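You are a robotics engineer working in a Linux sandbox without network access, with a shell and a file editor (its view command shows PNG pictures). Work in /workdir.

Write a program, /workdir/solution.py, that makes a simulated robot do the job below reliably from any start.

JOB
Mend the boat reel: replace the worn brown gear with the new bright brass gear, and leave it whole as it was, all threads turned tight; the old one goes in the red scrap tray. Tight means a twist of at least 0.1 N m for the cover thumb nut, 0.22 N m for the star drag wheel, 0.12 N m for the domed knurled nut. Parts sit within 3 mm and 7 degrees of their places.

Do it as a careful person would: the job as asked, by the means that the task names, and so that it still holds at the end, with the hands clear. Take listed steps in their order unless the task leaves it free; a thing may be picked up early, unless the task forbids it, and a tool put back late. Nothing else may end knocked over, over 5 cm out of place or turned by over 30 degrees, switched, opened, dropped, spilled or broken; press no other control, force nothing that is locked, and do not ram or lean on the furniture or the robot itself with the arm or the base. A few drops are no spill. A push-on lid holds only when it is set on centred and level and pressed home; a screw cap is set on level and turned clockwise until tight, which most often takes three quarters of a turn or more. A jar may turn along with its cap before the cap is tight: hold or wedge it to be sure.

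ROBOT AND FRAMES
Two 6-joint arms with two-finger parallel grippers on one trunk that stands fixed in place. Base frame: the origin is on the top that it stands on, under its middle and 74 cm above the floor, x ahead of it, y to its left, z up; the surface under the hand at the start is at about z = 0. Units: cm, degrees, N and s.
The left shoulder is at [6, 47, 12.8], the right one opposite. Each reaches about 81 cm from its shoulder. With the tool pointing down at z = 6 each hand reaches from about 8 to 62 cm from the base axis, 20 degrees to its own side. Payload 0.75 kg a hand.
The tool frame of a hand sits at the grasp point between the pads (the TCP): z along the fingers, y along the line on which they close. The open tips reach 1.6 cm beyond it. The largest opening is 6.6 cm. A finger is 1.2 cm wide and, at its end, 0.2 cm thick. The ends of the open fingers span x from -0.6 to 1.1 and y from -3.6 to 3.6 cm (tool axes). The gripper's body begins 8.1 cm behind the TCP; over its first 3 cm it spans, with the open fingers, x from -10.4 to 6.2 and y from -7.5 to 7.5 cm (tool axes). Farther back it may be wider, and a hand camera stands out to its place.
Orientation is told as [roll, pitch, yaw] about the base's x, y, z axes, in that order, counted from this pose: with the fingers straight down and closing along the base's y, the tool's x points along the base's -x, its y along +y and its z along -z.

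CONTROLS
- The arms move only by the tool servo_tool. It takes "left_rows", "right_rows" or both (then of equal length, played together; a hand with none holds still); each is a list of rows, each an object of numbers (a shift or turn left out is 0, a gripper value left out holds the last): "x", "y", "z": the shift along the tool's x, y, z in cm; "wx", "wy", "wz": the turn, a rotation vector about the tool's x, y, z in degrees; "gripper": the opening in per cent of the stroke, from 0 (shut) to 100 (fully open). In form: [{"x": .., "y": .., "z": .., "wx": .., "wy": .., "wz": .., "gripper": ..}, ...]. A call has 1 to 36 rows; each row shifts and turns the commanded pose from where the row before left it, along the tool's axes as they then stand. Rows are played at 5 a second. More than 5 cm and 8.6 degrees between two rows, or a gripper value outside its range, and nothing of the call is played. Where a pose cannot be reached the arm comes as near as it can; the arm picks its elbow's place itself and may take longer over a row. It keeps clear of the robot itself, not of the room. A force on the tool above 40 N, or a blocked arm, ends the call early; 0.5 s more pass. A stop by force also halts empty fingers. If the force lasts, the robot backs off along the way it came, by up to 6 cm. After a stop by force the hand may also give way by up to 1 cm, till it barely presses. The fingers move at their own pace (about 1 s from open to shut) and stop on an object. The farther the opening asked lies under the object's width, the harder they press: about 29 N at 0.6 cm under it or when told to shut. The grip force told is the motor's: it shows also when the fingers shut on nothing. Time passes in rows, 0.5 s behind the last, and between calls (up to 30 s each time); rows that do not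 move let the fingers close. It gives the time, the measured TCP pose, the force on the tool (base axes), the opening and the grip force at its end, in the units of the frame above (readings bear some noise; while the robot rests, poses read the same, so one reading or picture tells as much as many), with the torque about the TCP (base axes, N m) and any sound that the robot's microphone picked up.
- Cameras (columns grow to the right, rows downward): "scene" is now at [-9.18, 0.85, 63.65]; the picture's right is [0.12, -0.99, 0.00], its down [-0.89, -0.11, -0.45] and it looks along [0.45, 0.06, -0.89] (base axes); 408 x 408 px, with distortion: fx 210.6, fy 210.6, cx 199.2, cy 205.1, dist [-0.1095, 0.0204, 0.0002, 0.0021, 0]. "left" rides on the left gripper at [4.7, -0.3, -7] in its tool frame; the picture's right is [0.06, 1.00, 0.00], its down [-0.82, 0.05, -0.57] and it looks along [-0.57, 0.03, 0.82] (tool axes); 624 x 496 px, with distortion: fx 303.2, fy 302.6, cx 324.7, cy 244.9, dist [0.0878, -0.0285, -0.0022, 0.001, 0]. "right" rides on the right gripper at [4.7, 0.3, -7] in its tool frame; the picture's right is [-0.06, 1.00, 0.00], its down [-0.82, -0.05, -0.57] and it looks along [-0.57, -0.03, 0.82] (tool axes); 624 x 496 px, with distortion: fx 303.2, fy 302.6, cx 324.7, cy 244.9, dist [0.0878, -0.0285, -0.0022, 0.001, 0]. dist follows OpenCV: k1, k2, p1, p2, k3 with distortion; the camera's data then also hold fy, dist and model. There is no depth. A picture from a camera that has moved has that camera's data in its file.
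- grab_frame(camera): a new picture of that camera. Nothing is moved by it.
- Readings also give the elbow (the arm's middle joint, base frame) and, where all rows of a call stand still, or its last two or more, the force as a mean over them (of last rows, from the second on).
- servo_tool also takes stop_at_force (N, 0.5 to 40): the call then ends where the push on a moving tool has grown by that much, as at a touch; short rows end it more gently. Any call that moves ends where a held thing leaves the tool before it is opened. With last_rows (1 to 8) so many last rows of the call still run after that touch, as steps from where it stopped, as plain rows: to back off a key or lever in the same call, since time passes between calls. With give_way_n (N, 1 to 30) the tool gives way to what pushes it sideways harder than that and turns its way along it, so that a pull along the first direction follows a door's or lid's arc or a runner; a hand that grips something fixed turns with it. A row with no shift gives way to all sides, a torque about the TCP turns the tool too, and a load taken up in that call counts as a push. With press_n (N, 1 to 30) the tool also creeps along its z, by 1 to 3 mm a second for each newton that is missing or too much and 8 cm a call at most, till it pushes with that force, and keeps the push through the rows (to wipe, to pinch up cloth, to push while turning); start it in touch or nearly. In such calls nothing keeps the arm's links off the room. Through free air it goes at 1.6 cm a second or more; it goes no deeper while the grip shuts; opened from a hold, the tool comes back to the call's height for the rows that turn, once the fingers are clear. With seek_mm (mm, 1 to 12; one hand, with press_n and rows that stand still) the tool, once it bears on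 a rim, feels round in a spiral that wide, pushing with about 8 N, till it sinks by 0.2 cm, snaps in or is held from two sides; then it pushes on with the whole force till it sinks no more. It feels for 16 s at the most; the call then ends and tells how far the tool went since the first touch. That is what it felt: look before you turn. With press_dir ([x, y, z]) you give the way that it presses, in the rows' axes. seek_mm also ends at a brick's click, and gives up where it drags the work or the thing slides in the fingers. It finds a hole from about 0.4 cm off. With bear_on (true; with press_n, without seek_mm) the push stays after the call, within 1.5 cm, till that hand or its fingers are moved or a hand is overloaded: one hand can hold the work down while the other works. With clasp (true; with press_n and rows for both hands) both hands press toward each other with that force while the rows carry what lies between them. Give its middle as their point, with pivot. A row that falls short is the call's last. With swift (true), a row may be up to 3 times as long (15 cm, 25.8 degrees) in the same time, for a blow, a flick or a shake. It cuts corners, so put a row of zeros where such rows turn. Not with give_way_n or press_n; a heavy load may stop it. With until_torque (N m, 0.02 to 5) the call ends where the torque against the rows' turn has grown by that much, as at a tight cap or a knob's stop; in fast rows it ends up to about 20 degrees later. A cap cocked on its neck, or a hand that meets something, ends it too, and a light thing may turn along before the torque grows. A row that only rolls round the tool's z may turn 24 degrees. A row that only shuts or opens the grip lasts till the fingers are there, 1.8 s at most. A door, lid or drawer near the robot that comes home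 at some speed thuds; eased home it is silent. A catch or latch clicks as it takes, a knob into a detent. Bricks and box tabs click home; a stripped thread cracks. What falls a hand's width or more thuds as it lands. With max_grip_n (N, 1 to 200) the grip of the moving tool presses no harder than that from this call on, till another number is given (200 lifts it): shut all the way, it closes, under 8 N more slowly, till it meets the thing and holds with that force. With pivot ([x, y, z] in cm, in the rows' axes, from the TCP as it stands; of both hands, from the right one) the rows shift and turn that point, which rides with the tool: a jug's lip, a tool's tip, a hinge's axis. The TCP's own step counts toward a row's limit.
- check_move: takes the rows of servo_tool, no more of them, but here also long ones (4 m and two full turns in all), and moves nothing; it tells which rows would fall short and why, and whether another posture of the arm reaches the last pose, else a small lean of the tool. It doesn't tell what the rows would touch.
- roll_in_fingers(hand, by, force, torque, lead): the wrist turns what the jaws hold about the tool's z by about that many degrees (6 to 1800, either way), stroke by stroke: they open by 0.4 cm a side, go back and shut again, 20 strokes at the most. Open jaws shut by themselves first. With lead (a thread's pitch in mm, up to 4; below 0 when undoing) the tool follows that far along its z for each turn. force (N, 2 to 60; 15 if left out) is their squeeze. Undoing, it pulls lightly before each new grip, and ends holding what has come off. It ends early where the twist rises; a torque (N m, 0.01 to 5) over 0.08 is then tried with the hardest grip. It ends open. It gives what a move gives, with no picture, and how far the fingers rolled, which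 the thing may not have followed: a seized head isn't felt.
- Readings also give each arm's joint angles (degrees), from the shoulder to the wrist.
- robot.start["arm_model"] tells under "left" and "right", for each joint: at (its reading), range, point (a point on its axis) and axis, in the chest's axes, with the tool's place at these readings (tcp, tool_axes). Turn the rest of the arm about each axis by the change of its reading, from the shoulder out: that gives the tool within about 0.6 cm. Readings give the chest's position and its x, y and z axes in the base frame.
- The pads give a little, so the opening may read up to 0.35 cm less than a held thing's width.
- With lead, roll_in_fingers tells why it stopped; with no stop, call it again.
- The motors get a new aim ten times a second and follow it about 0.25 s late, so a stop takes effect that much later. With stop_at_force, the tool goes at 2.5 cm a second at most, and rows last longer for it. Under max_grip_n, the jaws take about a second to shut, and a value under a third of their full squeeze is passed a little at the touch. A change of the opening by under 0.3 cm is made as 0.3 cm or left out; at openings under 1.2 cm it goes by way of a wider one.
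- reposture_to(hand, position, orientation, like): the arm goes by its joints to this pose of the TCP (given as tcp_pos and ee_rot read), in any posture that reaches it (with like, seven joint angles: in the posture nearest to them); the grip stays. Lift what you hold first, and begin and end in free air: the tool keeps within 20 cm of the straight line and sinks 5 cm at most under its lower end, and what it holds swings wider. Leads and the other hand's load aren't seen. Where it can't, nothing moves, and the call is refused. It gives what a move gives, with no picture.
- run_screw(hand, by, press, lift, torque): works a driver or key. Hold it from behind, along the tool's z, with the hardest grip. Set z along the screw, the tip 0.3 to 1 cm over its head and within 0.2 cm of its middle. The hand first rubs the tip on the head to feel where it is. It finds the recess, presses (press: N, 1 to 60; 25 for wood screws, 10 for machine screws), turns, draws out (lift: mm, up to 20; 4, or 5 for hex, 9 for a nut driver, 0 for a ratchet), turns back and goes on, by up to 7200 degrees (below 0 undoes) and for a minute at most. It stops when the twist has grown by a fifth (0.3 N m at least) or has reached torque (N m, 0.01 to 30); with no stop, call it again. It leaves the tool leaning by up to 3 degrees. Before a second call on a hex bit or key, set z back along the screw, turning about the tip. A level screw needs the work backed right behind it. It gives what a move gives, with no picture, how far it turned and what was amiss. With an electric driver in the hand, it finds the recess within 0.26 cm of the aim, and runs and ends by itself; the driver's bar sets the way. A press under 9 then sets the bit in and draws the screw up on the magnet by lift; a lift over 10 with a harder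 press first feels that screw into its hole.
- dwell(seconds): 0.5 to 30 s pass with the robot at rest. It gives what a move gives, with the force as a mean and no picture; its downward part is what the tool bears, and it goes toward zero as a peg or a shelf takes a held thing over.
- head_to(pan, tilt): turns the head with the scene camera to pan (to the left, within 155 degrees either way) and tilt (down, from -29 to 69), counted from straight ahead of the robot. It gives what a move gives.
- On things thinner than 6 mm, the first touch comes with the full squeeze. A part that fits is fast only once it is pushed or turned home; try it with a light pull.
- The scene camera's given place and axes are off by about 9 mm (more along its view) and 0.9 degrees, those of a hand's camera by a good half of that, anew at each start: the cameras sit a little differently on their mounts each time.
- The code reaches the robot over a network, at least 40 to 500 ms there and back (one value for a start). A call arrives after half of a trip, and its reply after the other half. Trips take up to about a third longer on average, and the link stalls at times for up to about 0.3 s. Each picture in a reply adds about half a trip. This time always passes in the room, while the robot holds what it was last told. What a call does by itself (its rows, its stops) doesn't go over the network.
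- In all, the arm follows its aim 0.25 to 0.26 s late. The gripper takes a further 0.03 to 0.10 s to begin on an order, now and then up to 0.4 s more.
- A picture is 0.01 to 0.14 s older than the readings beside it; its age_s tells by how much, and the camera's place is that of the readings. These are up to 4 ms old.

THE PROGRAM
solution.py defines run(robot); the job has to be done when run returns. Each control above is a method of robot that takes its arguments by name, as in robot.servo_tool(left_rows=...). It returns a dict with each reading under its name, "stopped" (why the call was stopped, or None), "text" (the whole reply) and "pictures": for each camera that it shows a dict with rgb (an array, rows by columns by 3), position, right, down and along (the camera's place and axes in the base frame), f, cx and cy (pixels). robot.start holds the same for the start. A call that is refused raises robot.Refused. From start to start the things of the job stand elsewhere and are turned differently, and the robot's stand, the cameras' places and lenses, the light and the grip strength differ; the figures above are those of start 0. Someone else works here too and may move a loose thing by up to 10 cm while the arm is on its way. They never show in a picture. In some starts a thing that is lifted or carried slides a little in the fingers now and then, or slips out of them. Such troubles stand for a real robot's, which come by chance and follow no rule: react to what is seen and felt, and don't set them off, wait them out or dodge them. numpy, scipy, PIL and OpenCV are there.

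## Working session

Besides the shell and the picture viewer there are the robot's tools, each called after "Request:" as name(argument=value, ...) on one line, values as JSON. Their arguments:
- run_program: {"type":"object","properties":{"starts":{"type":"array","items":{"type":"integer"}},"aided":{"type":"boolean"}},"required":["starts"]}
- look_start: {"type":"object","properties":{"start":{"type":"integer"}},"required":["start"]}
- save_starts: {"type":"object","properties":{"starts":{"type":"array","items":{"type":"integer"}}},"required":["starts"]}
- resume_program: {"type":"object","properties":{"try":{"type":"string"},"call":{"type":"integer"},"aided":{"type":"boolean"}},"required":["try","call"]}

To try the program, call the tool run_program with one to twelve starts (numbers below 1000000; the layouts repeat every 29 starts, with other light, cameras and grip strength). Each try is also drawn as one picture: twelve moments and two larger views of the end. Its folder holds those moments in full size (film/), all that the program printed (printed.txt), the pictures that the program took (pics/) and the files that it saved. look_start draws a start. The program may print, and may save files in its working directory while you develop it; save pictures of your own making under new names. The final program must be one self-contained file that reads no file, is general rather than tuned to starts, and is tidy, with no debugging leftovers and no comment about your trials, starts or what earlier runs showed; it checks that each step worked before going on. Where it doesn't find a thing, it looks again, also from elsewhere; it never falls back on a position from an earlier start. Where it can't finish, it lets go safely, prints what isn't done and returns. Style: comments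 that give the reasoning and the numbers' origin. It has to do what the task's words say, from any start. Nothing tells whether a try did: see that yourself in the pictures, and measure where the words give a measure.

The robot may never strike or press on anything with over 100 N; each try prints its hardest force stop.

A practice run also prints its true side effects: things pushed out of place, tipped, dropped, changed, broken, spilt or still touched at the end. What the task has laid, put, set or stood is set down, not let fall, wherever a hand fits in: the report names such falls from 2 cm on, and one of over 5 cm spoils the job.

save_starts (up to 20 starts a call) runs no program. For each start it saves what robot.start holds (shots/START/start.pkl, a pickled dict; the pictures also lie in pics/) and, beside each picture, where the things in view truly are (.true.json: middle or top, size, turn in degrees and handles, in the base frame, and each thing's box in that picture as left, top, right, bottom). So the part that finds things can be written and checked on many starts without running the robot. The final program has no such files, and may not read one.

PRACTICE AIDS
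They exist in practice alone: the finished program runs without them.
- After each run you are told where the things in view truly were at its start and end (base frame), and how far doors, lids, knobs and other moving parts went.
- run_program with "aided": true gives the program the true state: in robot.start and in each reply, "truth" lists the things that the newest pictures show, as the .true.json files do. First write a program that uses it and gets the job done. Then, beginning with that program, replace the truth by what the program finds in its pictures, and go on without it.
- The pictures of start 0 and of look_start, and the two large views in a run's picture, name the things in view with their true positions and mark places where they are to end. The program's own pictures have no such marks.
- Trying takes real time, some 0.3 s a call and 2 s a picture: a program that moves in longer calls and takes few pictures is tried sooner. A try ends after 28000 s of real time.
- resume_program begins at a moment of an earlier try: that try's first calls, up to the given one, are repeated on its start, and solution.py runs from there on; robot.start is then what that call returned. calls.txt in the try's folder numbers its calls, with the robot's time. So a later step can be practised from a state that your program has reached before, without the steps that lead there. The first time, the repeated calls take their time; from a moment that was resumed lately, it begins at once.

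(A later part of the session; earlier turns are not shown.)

```bash
cd /workdir && cat src/c_*.py src/d_*.py
```

```text
# ----------------------------------------------------------------------------
# Seeing: outlines of simple solids are fitted to the edges in a picture
# ----------------------------------------------------------------------------

# Limits of redness and yellowness (see View), wide enough for the cameras' colour casts.
NEUTRAL = (-0.08, 0.08, -0.1, 0.15)
TINTS = {"brass": (-0.02, 0.24, 0.18, 1), "brown": (0.02, 0.24, 0.08, 0.34), "maroon": (0.08, 1, -0.2, 0.15),
         "red": (0.2, 1, -0.2, 0.16), "steel": NEUTRAL, "white": NEUTRAL, "black": NEUTRAL,
         "bench": (-0.2, 0.05, -0.1, 0.17)}
TINTS["teeth"] = TINTS["brass"]
GREYS = ("steel", "white")
TOOTH = 0.314   # from one tooth of the new gear to the next (module 1)
BORDER = 70     # pixels; the farthest that an outline is slid


def circle(radius, middle=(0, 0), corners=32):
    angles = np.arange(corners) * 2 * np.pi / corners
    return np.c_[np.cos(angles), np.sin(angles)] * radius / np.cos(np.pi / corners) ** 0.5 + middle


def box(x0, x1, y0, y1):
    return np.array([[x0, y0], [x1, y0], [x1, y1], [x0, y1]], float)


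class Solid:
    """A convex body between two level outlines, with sample points along its edges.

    `edges` names those worth looking for: b(ottom), t(op), s(ides). Small letters count
    where the edge is part of the silhouette, capitals also where it is a crease."""

    def __init__(self, stuff, z0, z1, low, high=None, edges="bts", per_side=1, per_upright=3):
        count = len(low)
        a = np.c_[low, np.full(count, z0)]
        b = np.c_[low if high is None else high, np.full(count, z1)]
        next_a, next_b = np.roll(a, -1, 0), np.roll(b, -1, 0)
        sides, up = unit(np.cross(next_a - a + next_b - b, b - a)), np.tile([0, 0, 1.0], (count, 1))
        self.stuff, self.corners = stuff, np.vstack([a, b])
        self.normals = np.vstack([sides, [0, 0, 1], [0, 0, -1]])
        self.reach = np.r_[(sides * a).sum(1), z1, -z0]
        rows = [np.zeros((0, 13))]     # point, direction, the two faces' normals, crease flag
        for key, p, q, one, other, n in (("b", a, next_a, sides, -up, per_side),
                                         ("t", b, next_b, sides, up, per_side),
                                         ("s", a, b, sides, np.roll(sides, 1, 0), per_upright)):
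            if key in edges.lower():
                rows += [np.c_[p + t * (q - p), unit(q - p), one, other, np.full(count, key.upper() in edges)]
                         for t in (np.arange(n) + 0.5) / n]
        self.samples = np.vstack(rows)

    def moved(self, m):
        new = object.__new__(Solid)
        new.stuff, new.corners, new.normals = self.stuff, apply(m, self.corners), self.normals @ m[:3, :3].T
        new.reach = self.reach + new.normals @ m[:3, 3]
        turned = (self.samples[:, :12].reshape(-1, 3) @ m[:3, :3].T).reshape(-1, 12)
        new.samples = np.c_[turned[:, :3] + m[:3, 3], turned[:, 3:], self.samples[:, 12]]
        return new

    def gaps(self, points):
        """About how far the points lie outside the body."""
        return (points @ self.normals.T - self.reach).max(1)

    def entry(self, eye, rays, shrink=0.0):
        """How far along each ray the body begins (infinite for a miss)."""
        slope = rays @ self.normals.T
        at = (self.reach - shrink - self.normals @ eye) / np.where(np.abs(slope) < 1e-9, 1e-9, slope)
        enter, leave = np.where(slope < 0, at, -1e9).max(1), np.where(slope >= 0, at, 1e9).min(1)
        return np.where((enter < leave) & (leave > 0), enter, np.inf)


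def placed(solids, m):
    return [solid.moved(m) for solid in solids]


class View:
    """One picture, with its lens and the channels in which edges are sought."""

    def __init__(self, picture):
        self.focal = np.array([picture["f"], picture.get("fy", picture["f"])])
        self.centre = np.array([picture["cx"], picture["cy"]])
        self.bend = np.array(picture.get("dist", np.zeros(5)), float)
        self.place = pose(picture["position"], nearest_rotation(
            np.c_[picture["right"], picture["down"], picture["along"]]))
        self.screens = []
        self.rgb = cv2.GaussianBlur(np.asarray(picture["rgb"], np.float32), (0, 0), 0.7)
        self.size = np.array(self.rgb.shape[1::-1])
        r, g, b = self.rgb.transpose(2, 0, 1)
        # These two ratios ignore shadows; only the green bench has a negative redness.
        self.redness, self.yellowness = (r - g) / (r + g + 20), (g - b) / (g + b + 20)
        # Scaled so that a slope of 1 a pixel stands clear of the grain in every channel.
        self.channels = np.dstack([2.5 * np.sqrt(g + 10), 0.6 * (r - g), 0.25 * (g - b), 200 * self.redness])
        self.maps, self.colours = None, {}
        # Grey things are 0.04 redder than the bench, unless glare has whitened it.
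        bright = g > 0.7 * np.percentile(g[::4, ::4], 75)
        bench = np.percentile(cv2.blur(self.redness, (5, 5))[bright][::9], 20)
        self.washed_out = np.median(g[bright][::9]) > 235
        self.least_grey = -1 if self.washed_out else min(bench + 0.02, 0.005)

    def pixel(self, points):
        depth = np.maximum(points[..., 2], 0.3)
        x, y = np.clip(points[..., 0] / depth, -1.5, 1.5), np.clip(points[..., 1] / depth, -1.3, 1.3)
        (k1, k2, p1, p2, _), r2 = self.bend, x * x + y * y
        gain = 1 + r2 * (k1 + k2 * r2)
        return self.centre + self.focal * np.stack([x * gain + 2 * p1 * x * y + p2 * (r2 + 2 * x * x),
                                                    y * gain + p1 * (r2 + 2 * y * y) + 2 * p2 * x * y], -1)

    def ray(self, pixels):
        pixels = np.array(pixels, float)
        rays = np.concatenate([(pixels - self.centre) / self.focal, np.ones_like(pixels[..., :1])], -1)
        for _ in range(12):
            rays[..., :2] += (pixels - self.pixel(rays)) / self.focal
        return rays

    def shows(self, pixels, margin=4):
        return ((pixels > margin) & (pixels < self.size - 1 - margin)).all(-1)

    def where(self, points):
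        """The pixels of points in the base frame."""
        return self.pixel(apply(inv(self.place), points))

    def sees(self, points, margin=4):
        points = apply(inv(self.place), points)
        hidden = [screen.entry(np.zeros(3), points, -0.1) < 1 for screen in self.screens]
        return self.shows(self.pixel(points), margin) & (points[:, 2] > 1) & ~np.any(hidden, 0)

    def colour_map(self, stuff):
        if stuff not in self.colours:
            (r0, r1, y0, y1), red, yellow = TINTS[stuff], self.redness, self.yellowness
            right = (r0 < red) & (red < r1) & (y0 < yellow) & (yellow < y1)
            if stuff in GREYS:
                right &= cv2.blur(red, (3, 3)) > self.least_grey
            self.colours[stuff] = np.pad(right.astype(np.float32), BORDER, "edge")
        return self.colours[stuff]

    def tinted(self, stuff, pixels):
        return lookup(self.colour_map(stuff), pixels.reshape(-1, 1, 2) + BORDER).reshape(pixels.shape[:-1]) > 0.5

    def glares(self, pixels):
        return lookup(self.rgb, pixels[None])[0].min(1) > 245

    def share(self, stuff, points):
        """Which share of these points, as far as they are seen, has that colour."""
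        points = points[self.sees(points)]
        return float(self.tinted(stuff, self.where(points)).mean()) if len(points) else np.nan

    def slopes(self, pixels, normals, radius):
        """The channels' slopes across each edge point, at every half pixel within the radius."""
        steps = np.arange(-radius - 1.5, radius + 1.51, 0.5)
        across = pixels[:, None] + steps[:, None] * normals[:, None]
        along = (normals[:, ::-1] * [1, -1])[:, None]
        values = sum(lookup(self.channels, across + k * along) for k in (-1, 0, 1)) / 3
        return steps[2:-2], (values[:, 4:] - values[:, :-4]) / 2

    def ripple(self, pixels, normals, steps, teeth):
        """At the same steps: how strongly the picture swings along the edge, once a tooth."""
        across = pixels[:, None] + steps[:, None] * normals[:, None]
        wave = sum(np.exp(2j * np.pi * t) * np.cos(np.pi * t / 2) ** 2 * lookup(self.channels, across + t * teeth[:, None])
                   for t in np.arange(-5, 6) / 6)
        return np.linalg.norm(wave[..., :3], axis=2) / 2

    def edge_maps(self):
        """For eight directions, and then for any: is there such an edge within two pixels?"""
        if self.maps is None:
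            dy, dx = np.gradient(cv2.GaussianBlur(self.channels, (0, 0), 1.0), axis=(0, 1))
            weight = np.float32([1, 1, 1, 0.3])
            xx, xy, yy = (dx * dx) @ weight, (dx * dy) @ weight, (dy * dy) @ weight
            edges = []
            for angle in np.arange(8) * np.pi / 8:
                c, s = float(np.cos(angle)), float(np.sin(angle))
                along = np.abs(c * c * xx + 2 * c * s * xy + s * s * yy)
                edges.append(np.sqrt(np.abs(xx + yy - along)) - 2 * np.sqrt(along))
            self.maps = [np.pad(cv2.GaussianBlur(cv2.dilate(np.clip(edge / 1.5, 0, 1), np.ones((3, 3))), (0, 0), 1.5), BORDER)
                         for edge in edges + [np.sqrt(xx + yy) - 0.5]]
        return self.maps


def lookup(image, pixels):
    pixels = pixels.astype(np.float32)
    return cv2.remap(image, pixels[..., 0], pixels[..., 1], cv2.INTER_LINEAR, borderMode=cv2.BORDER_REPLICATE)


def best_peak(steps, strength, merit):
    """Place (to a fraction of a pixel) and height of each row's best local maximum."""
    peaks = np.zeros_like(strength)
    peaks[:, 1:-1] = (strength[:, 1:-1] >= strength[:, :-2]) & (strength[:, 1:-1] > strength[:, 2:])
    best, rows = np.clip((peaks * merit).argmax(1), 1, len(steps) - 2), np.arange(len(strength))
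    a, b, c = (strength[rows, best + k] for k in (-1, 0, 1))
    return steps[best] + 0.25 * np.clip((a - c) / (a - 2 * b + c - 1e-6), -1, 1), b * peaks[rows, best]


class Outline:
    """The edge points of some solids that a camera can see; m takes them to its frame.

    `screens` are other solids, in the camera's frame, that may hide them."""

    def __init__(self, view, m, solids, screens):
        self.view = view
        table = np.vstack([solid.samples for solid in solids])
        stuff = np.concatenate([np.full(len(solid.samples), solid.stuff) for solid in solids])
        eye, seen = inv(m)[:3, 3], apply(m, table[:, :3])
        rays = table[:, :3] - eye
        one, other = (table[:, 6:9] * rays).sum(1) < 0, (table[:, 9:12] * rays).sum(1) < 0
        rim = one != other
        use = np.flatnonzero((rim | one & (table[:, 12] > 0)) & view.shows(view.pixel(seen)) & (seen[:, 2] > 1))
        rays = rays[use]
        out = unit(np.cross(rays, table[use, 3:6]))
        out *= np.sign((out * (table[use, 6:9] + table[use, 9:12])).sum(1))[:, None]
        bodies = list(solids) + placed(screens, inv(m))
        # An edge with the same stuff just beyond it (2.5 pixels out) does not show.
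        beside = rays + out * np.linalg.norm(rays, axis=1)[:, None] * 2.5 / view.focal[0]
        hits = np.array([body.entry(eye, beside) for body in bodies])
        backdrop = np.where(np.isfinite(hits.min(0)), np.array([b.stuff for b in bodies])[hits.argmin(0)], "")
        keep = np.min([body.entry(eye, rays, 0.02) for body in bodies], 0) > 1
        keep &= ~rim[use] | (backdrop != stuff[use])
        self.index = use[keep]
        self.points, self.stuff, self.rim = table[self.index, :3], stuff[self.index], rim[self.index]
        self.along = unit(np.cross(rays[keep], out[keep]))

    def drawn(self, m):
        """Pixels and outward normals."""
        pixels = self.view.pixel(apply(m, self.points))
        along = unit(self.view.pixel(apply(m, self.points + 0.01 * self.along)) - pixels)
        return pixels, along[:, ::-1] * [1, -1]

    def teeth(self, m):
        """Which points lie on teeth big enough to show, and a tooth's step in the picture."""
        step = self.view.pixel(apply(m, self.points + TOOTH * self.along)) - self.view.pixel(apply(m, self.points))
        shown = (self.stuff == "teeth") & (np.linalg.norm(step, axis=1) > 4.5)
        return shown, step[shown]

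    def tint(self, m):
        """The share of the outline that has the right colour just inside it. Much in the room is
        grey, so a grey rim counts only where it stands out against something else."""
        view, (pixels, normals) = self.view, self.drawn(m)
        inside, outside = pixels - 2.5 * normals, pixels + 3.5 * normals
        dull = np.isin(self.stuff, GREYS) & self.rim & view.tinted("steel", outside) & ~view.glares(outside)
        right = [(view.tinted(stuff, inside) & ~dull)[self.stuff == stuff] for stuff in set(self.stuff) & set(TINTS)]
        return float(np.concatenate(right).mean()) if right else 0.0

    def matches(self, m, radius):
        """The nearest clear edge to each point, its normal and a weight."""
        pixels, normals = self.drawn(m)
        steps, slopes = self.view.slopes(pixels, normals, radius)
        # The cream stand differs from the bench by hue alone, and a shadow runs beside it.
        strength = np.where((self.stuff == "cream")[:, None], np.maximum(-slopes[..., 3], 0),
                            np.linalg.norm(slopes[..., :3], axis=2))
        shown, teeth = self.teeth(m)
        if shown.any():
            strength[shown] = self.view.ripple(pixels[shown], normals[shown], steps, teeth)
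        merit = np.minimum(strength, 6) * np.exp(-(steps / radius) ** 2)
        shift, height = best_peak(steps, strength, merit)
        return pixels + shift[:, None] * normals, normals, np.clip(height - 0.6, 0, 1)


def slide(view, m, solids, screens, radius):
    """Slide the outline over the picture; gives the pose that fits best and its score."""
    outline = Outline(view, m, solids, screens)
    pixels, normals = outline.drawn(m)
    if len(pixels) < 12:
        return m, 0.0
    radius = min(int(radius), BORDER)
    span = 2 * radius + 1

    def total(images, points):
        corners = np.round(points).astype(int) + BORDER - radius
        return sum(image[y:y + span, x:x + span] for image, (x, y) in zip(images, corners))

    kinds = np.round(np.arctan2(normals[:, 0], -normals[:, 1]) * 8 / np.pi).astype(int) % 8
    kinds[outline.teeth(m)[0]] = 8
    score = total([view.edge_maps()[kind] for kind in kinds], pixels)
    probes = np.flatnonzero(np.isin(outline.stuff, list(TINTS)))[::3]
    score *= np.minimum(1, 0.3 + total(map(view.colour_map, outline.stuff[probes]), (pixels - 2.5 * normals)[probes]) / max(len(probes), 1))
    y, x = np.unravel_index(score.argmax(), score.shape)
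    before, after = unit(view.ray(pixels.mean(0) + np.array([[0, 0], [x - radius, y - radius]])))
    return pose(axes=rot(np.cross(before, after))) @ m, score.max() / (len(pixels) + 10)


class Fit:
    """Refines the pose m of some solids in the camera's frame, by robust least squares.

    `expected` is the pose known beforehand, `doubt` its spread along and about the solids'
    own axes (cm, degrees). `quality` is the share of the outline that lies on an edge; where
    glare has whitened the picture, a missing edge counts less. `evidence` adds the colour and the
    outline's length, and counts holes and hubs threefold: they tell which way up a part lies."""

    def __init__(self, view, m, solids, screens, expected, doubt, radii=(7, 5, 3, 2, 2)):
        prior = np.diag(np.r_[doubt[:3], np.radians(doubt[3:])] ** -2.0)
        self.m, self.quality, self.tint, self.evidence, self.firmness = m, 0.0, 0.0, 0.0, prior
        for radius in radii:
            self.outline = outline = Outline(view, m, solids, screens)
            if len(outline.points) < 12:
                return
            targets, normals, weight = outline.matches(m, radius)
            for _ in range(4):
                pixels = view.pixel(apply(m, outline.points))
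                miss = ((pixels - targets) * normals).sum(1)
                jac = 1e4 * np.stack([((view.pixel(apply(m @ from_six(1e-4 * axis), outline.points)) - pixels)
                                       * normals).sum(1) for axis in np.eye(6)], 1)
                # Neighbouring points share their errors, so each counts a quarter.
                trust = 0.25 * weight / (1 + (miss / (0.35 * radius)) ** 2) ** 2
                self.firmness = jac.T @ (trust[:, None] * jac) + prior
                pull = jac.T @ (trust * miss) + prior @ to_six(inv(expected) @ m)
                m = m @ from_six(-np.linalg.solve(self.firmness, pull))
        self.good = good = (weight > 0.3) & (np.abs(miss) < 1.2)
        counted, marks = 1 - 0.65 * (~good & view.glares(pixels)), 1 + 2 * np.isin(outline.stuff, ("ring", "hub"))
        self.m, self.quality, self.tint = m, good.sum() / counted.sum(), outline.tint(m)
        self.evidence = marks @ good / (marks @ counted + 30) * min(1, self.tint + 0.3)


# The straight edges of a finger's silhouette, in the tool's frame with y counted from the
# jaw (triangulated from pictures at several openings): ends, and the stretch that is used.
FINGER_EDGES = [((1.94, 2.159, -3.25), (1.0, 0.126, 1.35), np.linspace(0.2, 0.94, 16)),
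                ((0.945, -0.053, 1.35), (0.045, -0.053, 1.35), np.linspace(0.2, 0.8, 5)),
                ((0.045, -0.055, 1.35), (-1.98, 0.516, -4.25), np.linspace(0.05, 0.85, 20))]


@lru_cache
def finger_solids(opening):
    """The fingers and their carriers, a little oversize, for what they hide."""
    solids = []
    for side in (1, -1):
        def cut(x0, x1, y0, y1):
            return box(x0, x1, *sorted([side * (opening / 2 + y0), side * (opening / 2 + y1)]))
        solids += [Solid("black", -4.25, 1.45, cut(-2.2, 2.2, 0.42, 2.7), cut(-0.05, 1.1, -0.12, 0.25), ""),
                   Solid("black", -6.3, -4.15, cut(-2.6, 3.1, 0.45, 4), cut(-2.2, 2.8, 0.45, 4), "")]
    return solids


def finger_outline(view, mount, opening):
    """Points of both fingers' edges in the camera's frame, and their outward normals."""
    points = np.vstack([np.add(a, t[:, None] * np.subtract(b, a)) for a, b, t in FINGER_EDGES])
    along = np.vstack([np.tile(unit(np.subtract(b, a)), (len(t), 1)) for a, b, t in FINGER_EDGES])
    points, mirror = points + [0, opening / 2, 0], np.array([1, -1, 1])
    points, along = np.vstack([points * mirror, points]), np.vstack([along * mirror, -along])
    seen = apply(inv(mount), points)
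    along = unit(view.pixel(apply(inv(mount), points + 0.01 * along)) - view.pixel(seen))
    return seen, along[:, ::-1] * [1, -1]


def find_mount(views, openings, mount):
    """The camera's true pose on the hand, from the black fingers at several openings."""
    ticks = np.arange(-1.8, 1.81, 0.2)     # over three times the stated error of the mount
    grid = np.stack(np.meshgrid(ticks, ticks, ticks), -1).reshape(-1, 3)
    for shifts, gap in ((grid, 9), (grid / 5, 3)):
        score = 0
        for view, opening in zip(views, openings):
            points, normals = finger_outline(view, mount, opening)
            pixels = view.pixel(points - (shifts @ mount[:3, :3])[:, None])
            light = np.log(cv2.GaussianBlur(view.rgb.max(2), (0, 0), gap / 2.5) + 20)
            score += (lookup(light, pixels + gap * normals) - lookup(light, pixels - gap * normals)).sum(1)
        mount = pose(shifts[score.argmax()]) @ mount
    for radius in (8, 4, 3):
        found = []
        for view, opening in zip(views, openings):
            points, normals = finger_outline(view, mount, opening)
            pixels = view.pixel(points)
            steps, slopes = view.slopes(pixels, normals, radius)
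            rise = slopes[..., 0] * lookup(view.channels[..., 0], pixels[:, None] + steps[:, None] * normals[:, None])
            shift, height = best_peak(steps, rise, rise)
            found.append((pixels + shift[:, None] * normals, normals, (height > 15) & view.shows(pixels, 6)))

        def misses(x):     # the camera's pose, then the error of each opening (0.5 mm or so)
            parts = [((view.pixel(finger_outline(view, mount @ from_six(x[:6]), opening + slack)[0]) - targets)
                      * normals).sum(1)[usable]
                     for view, opening, slack, (targets, normals, usable) in zip(views, openings, x[6:], found)]
            return np.concatenate(parts + [np.repeat(x[6:], 40) * 4])

        best = least_squares(misses, np.zeros(6 + len(views)), loss="cauchy", f_scale=radius / 5)
        mount = mount @ from_six(best.x[:6])
    return mount, float(np.mean(np.abs(best.fun) < 1))


# ----------------------------------------------------------------------------
# The reel and its parts. All sizes were measured in close-up pictures.
# The reel's frame lies on the bench under the shaft, with y toward the studs;
# a part's frame lies at its foot, on the axis of its hole.
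# ----------------------------------------------------------------------------

STUDS = [(2.1, 4.13), (-2.1, 4.13)]
SPOOL = (0, 2.51)
SHAFT_TOP, STUD_TOP = 15.6, 11.5
PITCH = 0.1     # of all the threads


def drum(stuff, z0, z1, radius, top=None, at=(0, 0), edges="bts", corners=32, **options):
    return Solid(stuff, z0, z1, circle(radius, at, corners), circle(top or radius, at, corners), edges, **options)


def ring(z, radius, at=(0, 0), edges="T"):
    """The rim of a hole or washer, on a top ("T") or an underside ("B")."""
    return drum("ring", z - 0.01, z, radius, at=at, edges=edges, corners=int(8 + 16 * radius))


def cover_plan(inset):
    points = np.vstack([circle(2.37 - inset, corners=96)] + [circle(0.78 - inset, at) for at in STUDS])
    hull = cv2.convexHull(points.astype(np.float32))[:, 0].astype(float)
    hull = np.vstack([hull, hull[:1]])
    way = np.r_[0, np.cumsum(np.linalg.norm(np.diff(hull, axis=0), axis=1))]
    marks = np.arange(80) * way[-1] / 80
    return np.c_[np.interp(marks, way, hull[:, 0]), np.interp(marks, way, hull[:, 1])]


FRAME = [Solid("cream", 0, 1.15, box(-6.22, 9.29, -4.34, 9.36), edges="bt", per_side=20),
         Solid("cream", 1.15, 8.2, box(5.5, 8.41, 0.92, 4.1), edges="ts", per_side=6, per_upright=6),
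         drum("steel", 1.15, 7.94, 4.85, at=SPOOL, edges="", corners=16),
         drum("maroon", 7.94, 8.4, 4.94, at=SPOOL, edges="bt", corners=96),
         drum("brass", 8.4, 13.9, 0.5, edges="ts", corners=20, per_upright=12),
         drum("steel", 13.9, 15.3, 0.31, edges="s", corners=20, per_upright=5)]
FRAME += [drum("steel", 10.7, 11.4, 0.25, at=at, edges="s", corners=12) for at in STUDS]

DOME = [drum("brass", -0.05, 1.25, 1.02, edges="Bts", per_upright=5), drum("brass", 1.25, 1.5, 1.02, 0.6, edges="ts"),
        ring(-0.05, 0.42, edges="B")]
NUT = [drum("steel", 0.27, 1.37, 1.01, edges="BTs"), ring(1.37, 0.29),
       drum("hub", 0, 0.27, 0.51, edges="B", corners=20), ring(0, 0.27, edges="B")]
SLEEVE = [drum("white", 0, 2.4, 0.9, edges="BTs", per_upright=6), ring(2.4, 0.54), ring(0, 0.54, edges="B")]
HANDLE = [Solid("steel", 0.3, 0.48, box(-0.6, 0.6, -5.82, 5.82), edges="bt", per_side=24),
          drum("steel", 0, 0.57, 0.91, edges="bT"), ring(0.57, 0.33)]
HANDLE += [drum("black", *sizes, at=(0, y), edges=edges, corners=20) for y in (5.13, -5.13)
           for sizes, edges in (((1.06, 2.86, 0.77, 1.04), "bts"), ((2.86, 3.3, 1.04, 0.86), "ts"))]
KNOB_GRIPS = [hand_down((0, y, 3.9), yaw) for y in (5.13, -5.13) for yaw in (0, 180)]     # to stand it up
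STAR = [Solid("brass", 0.11, 0.86, np.array([[0.7, -0.58], [2.91, -0.29], [2.91, 0.29], [0.7, 0.58]]),
              edges="bt", per_side=6).moved(upright(yaw=72 * k - 90)) for k in range(5)]
STAR += [drum("brass", 0, 1.04, 1.15, edges="bT"), ring(1.04, 0.67)]
COVER = [Solid("maroon", 0, 2.0, cover_plan(0), per_side=2), Solid("maroon", 2.0, 2.2, cover_plan(0.25), edges="t"),
         drum("steel", 2.2, 2.92, 1.43, edges="T"), ring(2.92, 0.97)] + [ring(2.2, 0.32, at) for at in STUDS]
WORN_GEAR = [drum("brown", 0, 0.97, 1.8, edges="Bt", corners=48), ring(0.99, 1.5),
             drum("hub", 0.97, 1.44, 1.02, edges="T"), ring(1.44, 0.54), ring(0, 0.54, edges="B")]
NEW_GEAR = [drum("teeth", 0, 1.0, 1.84, edges="T", corners=36), drum("hub", 1.0, 1.48, 0.99, edges="T"), ring(1.48, 0.57),
            drum("teeth", 0, 0.01, 1.78, edges="B", corners=36), ring(0, 0.57, edges="B")]


class Part:
    """A loose part: its shape, its seat on the reel, and how it is held.

    `grips` are poses of the hand in the part's frame, `width` is what the jaws read on it,
    `period` the turn after which it looks the same (0 if it is round). A threaded part has
    a `thread` length, and has to be turned `tight` (N m). After a fall it may lie at one of its
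    `leans`; a `reversible` part is as good upside down."""

    def __init__(self, name, solids, seat, grips, width, period=0, thread=0.0, tight=0.0, leans=(0, 90, 180), reversible=False):
        self.name, self.solids, self.seat, self.width = name, solids, pose(seat), width
        self.period, self.thread, self.tight = period, thread, tight
        self.keyed = period >= 180      # it has to go back turned as it was
        self.grips = [upright(yaw=yaw) @ grip for yaw in np.arange(0, 360, period or 15) for grip in grips]
        self.crank = spacing(grips[0][:3, 3], 0)
        self.opening = min(STROKE, 1.15 * width + 0.9)
        self.pin_top = STUD_TOP if solids in (NUT, COVER) else SHAFT_TOP
        self.points = np.vstack([points for solid in solids for points in (solid.corners, solid.samples[:, :3])])
        self.middle = (self.points.min(0) + self.points.max(0)) / 2
        self.radius = np.linalg.norm((self.points - self.middle)[:, :2], axis=1).max()
        self.turns, self.undone = 360 * thread / PITCH, 0.0     # degrees from the seat: to the thread's end, and now
        self.leans, self.flip, self.tumbled = leans, 180 if reversible else 360, False
        self.is_at("reel", self.seat)

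    def attitudes(self, step):
        """The ways it may lie, at headings that many degrees apart."""
        return [upright(yaw=yaw) @ pose(axes=rot([0, np.radians(lean), 0])) for lean in (self.leans if self.tumbled else [0])
                for yaw in np.arange(0, 360 if lean == 90 else self.period or 1, step if lean == 90 else 12)]

    @property
    def skew(self):
        """How far the fingers that hold it are pitched off its axis."""
        return wrap(np.degrees(np.arctan2(self.pose[0, 2], -self.pose[2, 2])), self.flip)

    def is_at(self, where, m):
        """Its pose is kept in the frame of the "reel" or the "hand"; in the base frame when it
        is on the "bench", and when it is "lost" (then it tells where it was last)."""
        self.where, self.pose = where, m


def reel_parts():
    """From the top down. The fingertips reach 1.6 cm beyond the TCP: each grip leaves them
    just clear of the part below. The star is taken by the tips of two arms; the line between
    them passes its axis by 0.6 cm, which is half a pad's width."""
    def at(*place, yaw=0):
        return [hand_down(place, yaw)]
    return [Part("domed nut", DOME, (0, 0, 14.5), at(0, 0, 1.9), 1.96, thread=0.6, tight=0.12),
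            Part("handle", HANDLE, (0, 0, 13.9), at(0, -0.2, 1.6, yaw=-90), 1.72, 180, leans=(0, 90)),
            Part("star drag wheel", STAR, (0, 0, 12.7), at(0, -0.45, 1.6, yaw=90), 5.46, 72, 0.4, 0.22, (0,), True),
            Part("spacer sleeve", SLEEVE, (0, 0, 10.3), at(0, 0, 3.0), 1.68, leans=(0, 90), reversible=True),
            Part("far thumb nut", NUT, (*STUDS[0], 10.6), at(0, 0, 1.85), 1.85, thread=0.6, tight=0.1),
            Part("near thumb nut", NUT, (*STUDS[1], 10.6), at(0, 0, 1.85), 1.85, thread=0.6, tight=0.1),
            Part("cover", COVER, (0, 0, 8.4), at(0, 0.6, 2.3, yaw=-90) + at(0, 1.25, 2.3, yaw=90), 4.96, 360),
            Part("worn gear", WORN_GEAR, (0, 0, 8.8), at(0, 0, 1.8), 3.7, reversible=True),
            Part("new gear", NEW_GEAR, (0, 0, 8.8), at(0, 0, 1.8), 3.7)]
```

```bash
cd /workdir && cat src/e_*.py src/f_*.py src/h_*.py
```

```text
class Hand(Arm):
    """An arm with its camera."""

    def __init__(self, robot, side):
        super().__init__(robot, side)
        self.mount = None       # the camera's pose on the hand
        self.reel = None        # the reel's pose, as this arm's readings have it
        self.sightings = []

    def look(self):
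        view = View(self.robot.grab_frame(camera=self.side)["pictures"][self.side])
        if self.mount is None:
            self.mount = inv(self.pose) @ view.place
        view.place = self.pose @ self.mount
        view.screens = placed(finger_solids(self.width), inv(self.mount))
        return view

    def holds(self, part):
        return abs(self.width - part.width) < 0.4

    def reach_down(self, part, goal, *tolerances):
        """Lower the open fingers round the part; they may meet the ground just short of the goal."""
        if not self.creep(goal, 0.4):
            short = -apply(inv(goal), self.pose[:3, 3])[2]
            if short > 0.45:
                raise Trouble(f"the fingers do not get down round the {part.name}")
            goal = backed(goal, short)
        self.settle(goal, *tolerances)

    def close_on(self, part):
        self.relax()
        for _ in range(3):      # a call ends early when the part shifts into the grip
            if not self.play([self.aim] * 3, 0):
                break
        if not self.holds(part):
            raise Trouble(f"the fingers did not get hold of the {part.name}")

    def calibrate_camera(self):
        views, openings = [], []
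        for opening in (1.6, 3.2, 4.8, STROKE):
            self.grip(opening)
            views.append(self.look())
            openings.append(self.width)
        self.mount, quality = find_mount(views, openings, self.mount)
        return quality

    def calibrate_joints(self, reel):
        """Joint offsets (and the reel's place) that explain all sightings of the level reel."""
        def misses(x):
            parts = [x[:6] / np.radians(1.5)]
            for joints, m, firmness in self.sightings:
                miss = to_six(inv(upright([x[6], x[7], 0], x[8])) @ self.forward(joints + x[:6]) @ self.mount @ m)
                # What offsets cannot explain (play, sag) comes to 0.7 mm and 0.15 degrees.
                spread = np.linalg.inv(firmness) + np.diag(np.r_[[0.07] * 3, np.radians([0.15] * 3)] ** 2)
                parts.append(np.linalg.solve(np.linalg.cholesky(spread), miss))
            return np.concatenate(parts)
        x = least_squares(misses, np.r_[self.offsets, reel[:2, 3], yaw_of(reel)], loss="soft_l1", f_scale=2).x
        self.offsets = x[:6]
        return upright([x[6], x[7], 0], x[8])


# ----------------------------------------------------------------------------
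# The bench: what lies where, and where there is room
# ----------------------------------------------------------------------------

CELL = 0.5
CELLS = np.stack(np.meshgrid(np.arange(-12, 52, CELL), np.arange(-52, 52, CELL), [0.0], indexing="ij"), -1)[:, :, 0]


def cell_of(points):
    index = np.round((np.asarray(points)[..., :2] - CELLS[0, 0, :2]) / CELL).astype(int)
    return tuple(np.clip(index, 0, np.array(CELLS.shape[:2]) - 1).T)


def disc(radius):
    return cv2.getStructuringElement(cv2.MORPH_ELLIPSE, (2 * int(radius / CELL) + 1,) * 2)


class Overview:
    """A map of the bench from one picture of the scene camera."""

    def __init__(self, view):
        self.view = view
        pixels = view.where(CELLS)
        red, yellow, light = (cv2.GaussianBlur(lookup(image, pixels), (0, 0), 0.6)
                              for image in (view.redness, view.yellowness, view.rgb[..., 1]))
        # The bench is the least red third of what lies in front of the robot.
        near = (spacing(CELLS, (15, 0, 0)) < 25) & (light > 0.6 * np.median(light))
        bench = near & (red < np.percentile(red[near], 35))
        light = light / np.median(light[bench])
        self.bare = ((np.abs(red - np.median(red[bench])) < 0.028) & (np.abs(yellow - np.median(yellow[bench])) < 0.04)
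                     & (light > 0.55) & view.shows(pixels))
        # The leaflets and the other reel's board are white; what lies on them is not ours.
        white = ~self.bare & (red < 0.08) & (yellow < 0.13) & (light > 0.7)
        white = cv2.morphologyEx(white.astype(np.uint8), cv2.MORPH_OPEN, disc(0.5))
        self.foreign = cv2.morphologyEx(cv2.morphologyEx(white, cv2.MORPH_CLOSE, disc(5)), cv2.MORPH_OPEN, disc(4)) > 0

    def red_patches(self, height):
        """Middle and sides of every sizeable red patch, taken to lie at that height."""
        red = self.view.tinted("red", self.view.where(CELLS + [0, 0, height])).astype(np.uint8)
        red = cv2.morphologyEx(red, cv2.MORPH_CLOSE, disc(1))
        for contour in cv2.findContours(red, cv2.RETR_EXTERNAL, cv2.CHAIN_APPROX_NONE)[0]:
            (y, x), sides, _ = cv2.minAreaRect(contour)
            if min(sides) * CELL > 4:
                yield CELLS[0, 0] + [x * CELL, y * CELL, 0], np.sort(sides) * CELL, cv2.contourArea(contour) * CELL ** 2

    def reel(self, solids):
        """The reel's pose: its outline is tried at every heading on every red patch."""
        view, tries = self.view, []
        for middle, _, _ in self.red_patches(8.4):
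            for yaw in range(0, 360, 15):
                guess = upright(middle, yaw) @ pose((-SPOOL[0], -SPOOL[1], 0))
                tries.append(slide_level(view, guess, solids, (*SPOOL, 8.4), 3))
        guesses = [inv(view.place) @ guess for guess, _ in sorted(tries, key=lambda t: -t[1])[:4]]
        fits = [Fit(view, m, solids, [], m, np.array([2, 2, 0.5, 0.5, 0.5, 10])) for m in guesses]
        best = max(fits, key=lambda fit: fit.quality, default=None)
        if best and best.quality > 0.55:
            m = view.place @ best.m
            return upright(m[:3, 3] * [1, 1, 0], yaw_of(m))
        return None

    def tray(self):
        """The middle of the scrap tray's floor: a full red rectangle of 10 by 12 cm."""
        for middle, sides, area in self.red_patches(1.5):
            if np.abs(sides - [10, 12]).max() < 1.6 and area > 0.87 * sides.prod():
                return middle + [0, 0, 0.4]
        return None


def slide_level(view, guess, solids, middle, radius):
    """Like slide, for a pose in the base frame that keeps its height and attitude; radius in cm."""
    m = inv(view.place) @ guess
    found, score = slide(view, m, solids, view.screens, 2 + radius * view.focal[0] / max(apply(m, middle)[2], 1))
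    eye, before = view.place[:3, 3], apply(guess, middle)
    ray = apply(view.place @ found, middle) - eye
    return pose(eye + ray * (before[2] - eye[2]) / min(ray[2], -1e-3) - before) @ guess, score


def resting(part, place, attitude):
    """The part's pose when it lies in that attitude with its middle over the place."""
    middle = apply(attitude, part.middle)
    return pose(np.subtract(place, [middle[0], middle[1], apply(attitude, part.points)[:, 2].min()])) @ attitude


def floor_under(view, part, m, ledges):
    """The height of what a part lies on; one view of the part itself hardly shows it.

    The colour round it does: the yellow board is 8 mm thick, the red tray's floor 4 mm. A
    fallen part may also lie on one of the ledges (solids)."""
    middle, eye = apply(m, part.middle), view.place[:3, 3]
    low_eye = eye - [0, 0, middle[2] - apply(m, part.points)[:, 2].min()]
    for ledge in sorted(ledges, key=lambda ledge: -ledge.corners[:, 2].max()):
        top = ledge.corners[:, 2].max()
        if ledge.gaps((low_eye + (middle - eye) * (top - low_eye[2]) / (middle - eye)[2])[None])[0] < 0.05:
            return top, False
    around = np.c_[circle(part.radius + 0.6, middle[:2]), np.full(32, 0.4)]
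    yellow, red = (view.share(stuff, around) for stuff in ("brass", "red"))
    return 0.8 * (yellow > 0.5) + 0.4 * (red > 0.5), 0.1 < yellow < 0.9


def locate(view, part, radius, ledges):
    """The best fit to a loose part near its last pose. It may have been turned, it may have
    tumbled, and on the edge of something it may lean."""
    def slid(guess, within):
        return slide_level(view, guess, part.solids, part.middle, within)

    def fit(guess, *doubt):
        m = inv(view.place) @ slid(guess, 1)[0]
        return Fit(view, m, part.solids, view.screens, m, np.array(doubt), (7, 5, 4, 3, 2, 2))

    def lying(rough):
        floor, on_edge = floor_under(view, part, rough, ledges if part.tumbled else [])
        eye, middle = view.place[:3, 3], apply(rough, part.middle)
        middle += (eye - middle) * (floor - apply(rough, part.points)[:, 2].min()) / (eye - middle)[2]
        level = resting(part, [*middle[:2], floor], settled(rough))
        up = np.abs(level[2, :3])       # in the part's own axes
        return fit(level, *(1 - 0.8 * up), *(1 + 14 * up)), level, on_edge

    rough = slid(part.pose, radius)[0]
    found = [lying(part.pose), lying(rough)]
    if part.tumbled or found[1][0].quality < 0.6:
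        place = [*apply(part.pose, part.middle)[:2], apply(part.pose, part.points)[:, 2].min()]
        tries = sorted((slid(resting(part, place, attitude), radius) for attitude in part.attitudes(15)), key=lambda t: -t[1])
        found += [lying(guess) for lean in part.leans for guess in [g for g, _ in tries if abs(lean_of(g) - lean) < 1][:4]]
    flat, level, on_edge = max(found, key=lambda t: t[0].evidence + 0.01 * (t is found[0]) + 0.03 * t[1][2, 2])
    if (flat.quality > 0.6 or view.washed_out) and not on_edge:
        return flat
    middle = pose(apply(level, part.middle))
    tilts = [middle @ pose((0, 0, 0.55 * side), rot(0.3 * np.r_[axis, 0])) @ inv(middle) @ level
             for axis in circle(1, corners=6) for side in [1 if apply(level, part.points)[:, 2].min() < 0.6 else -0.4]]
    leaning = [fit(guess, 1, 1, 0.4, 10, 10, 15) for guess in [rough] + tilts]
    return max([flat] + [f for f in leaning if f.quality > 0.55], key=lambda f: f.quality + 0.08 * (f is flat))


def sightings_of(part, view, tiles, allowed):
    """Scores and poses, near these points, at which the view seems to show the part; `allowed` marks cells."""
    tiles = tiles[(cv2.dilate(allowed.astype(np.uint8), disc(2))[cell_of(tiles)] > 0) & view.sees(tiles + [0, 0, 1], 10)]
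    if not len(tiles):
        return []
    busy = cv2.dilate(np.max(view.edge_maps(), 0), np.ones((25, 25)))
    tiles = tiles[lookup(busy, view.where(tiles)[None] + BORDER)[0] > 0.5]
    tries = [slide_level(view, resting(part, tile, attitude), part.solids, part.middle, 2)
             for tile in tiles for attitude in part.attitudes(40)]
    found = []
    for guess, score in sorted(tries, key=lambda t: -t[1]):
        m, middle = inv(view.place) @ guess, apply(guess, part.middle)
        if score > 0.3 and allowed[cell_of(middle)] and view.sees(middle[None])[0]:
            fit = Fit(view, m, part.solids, view.screens, m, np.array([0.5, 0.5, 0.5, 8, 8, 8]), (4, 3, 2))
            found.append(((score + fit.quality) / 2 * min(1, fit.tint + 0.2), guess))
        if len(found) == 60:
            break
    return found



def run(robot):
    job = Job(robot)
    steps = job.plan()
    try:
        job.find_reel()
        while steps:
            job.do(*steps[0])
            steps.pop(0)
    except (Trouble, robot.Refused) as trouble:
        print(f"Stopped, because {trouble}.")
        print("Not done:", ", ".join(f"{step.__name__} the {part.name}" for step, part in steps))
    job.leave()
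```

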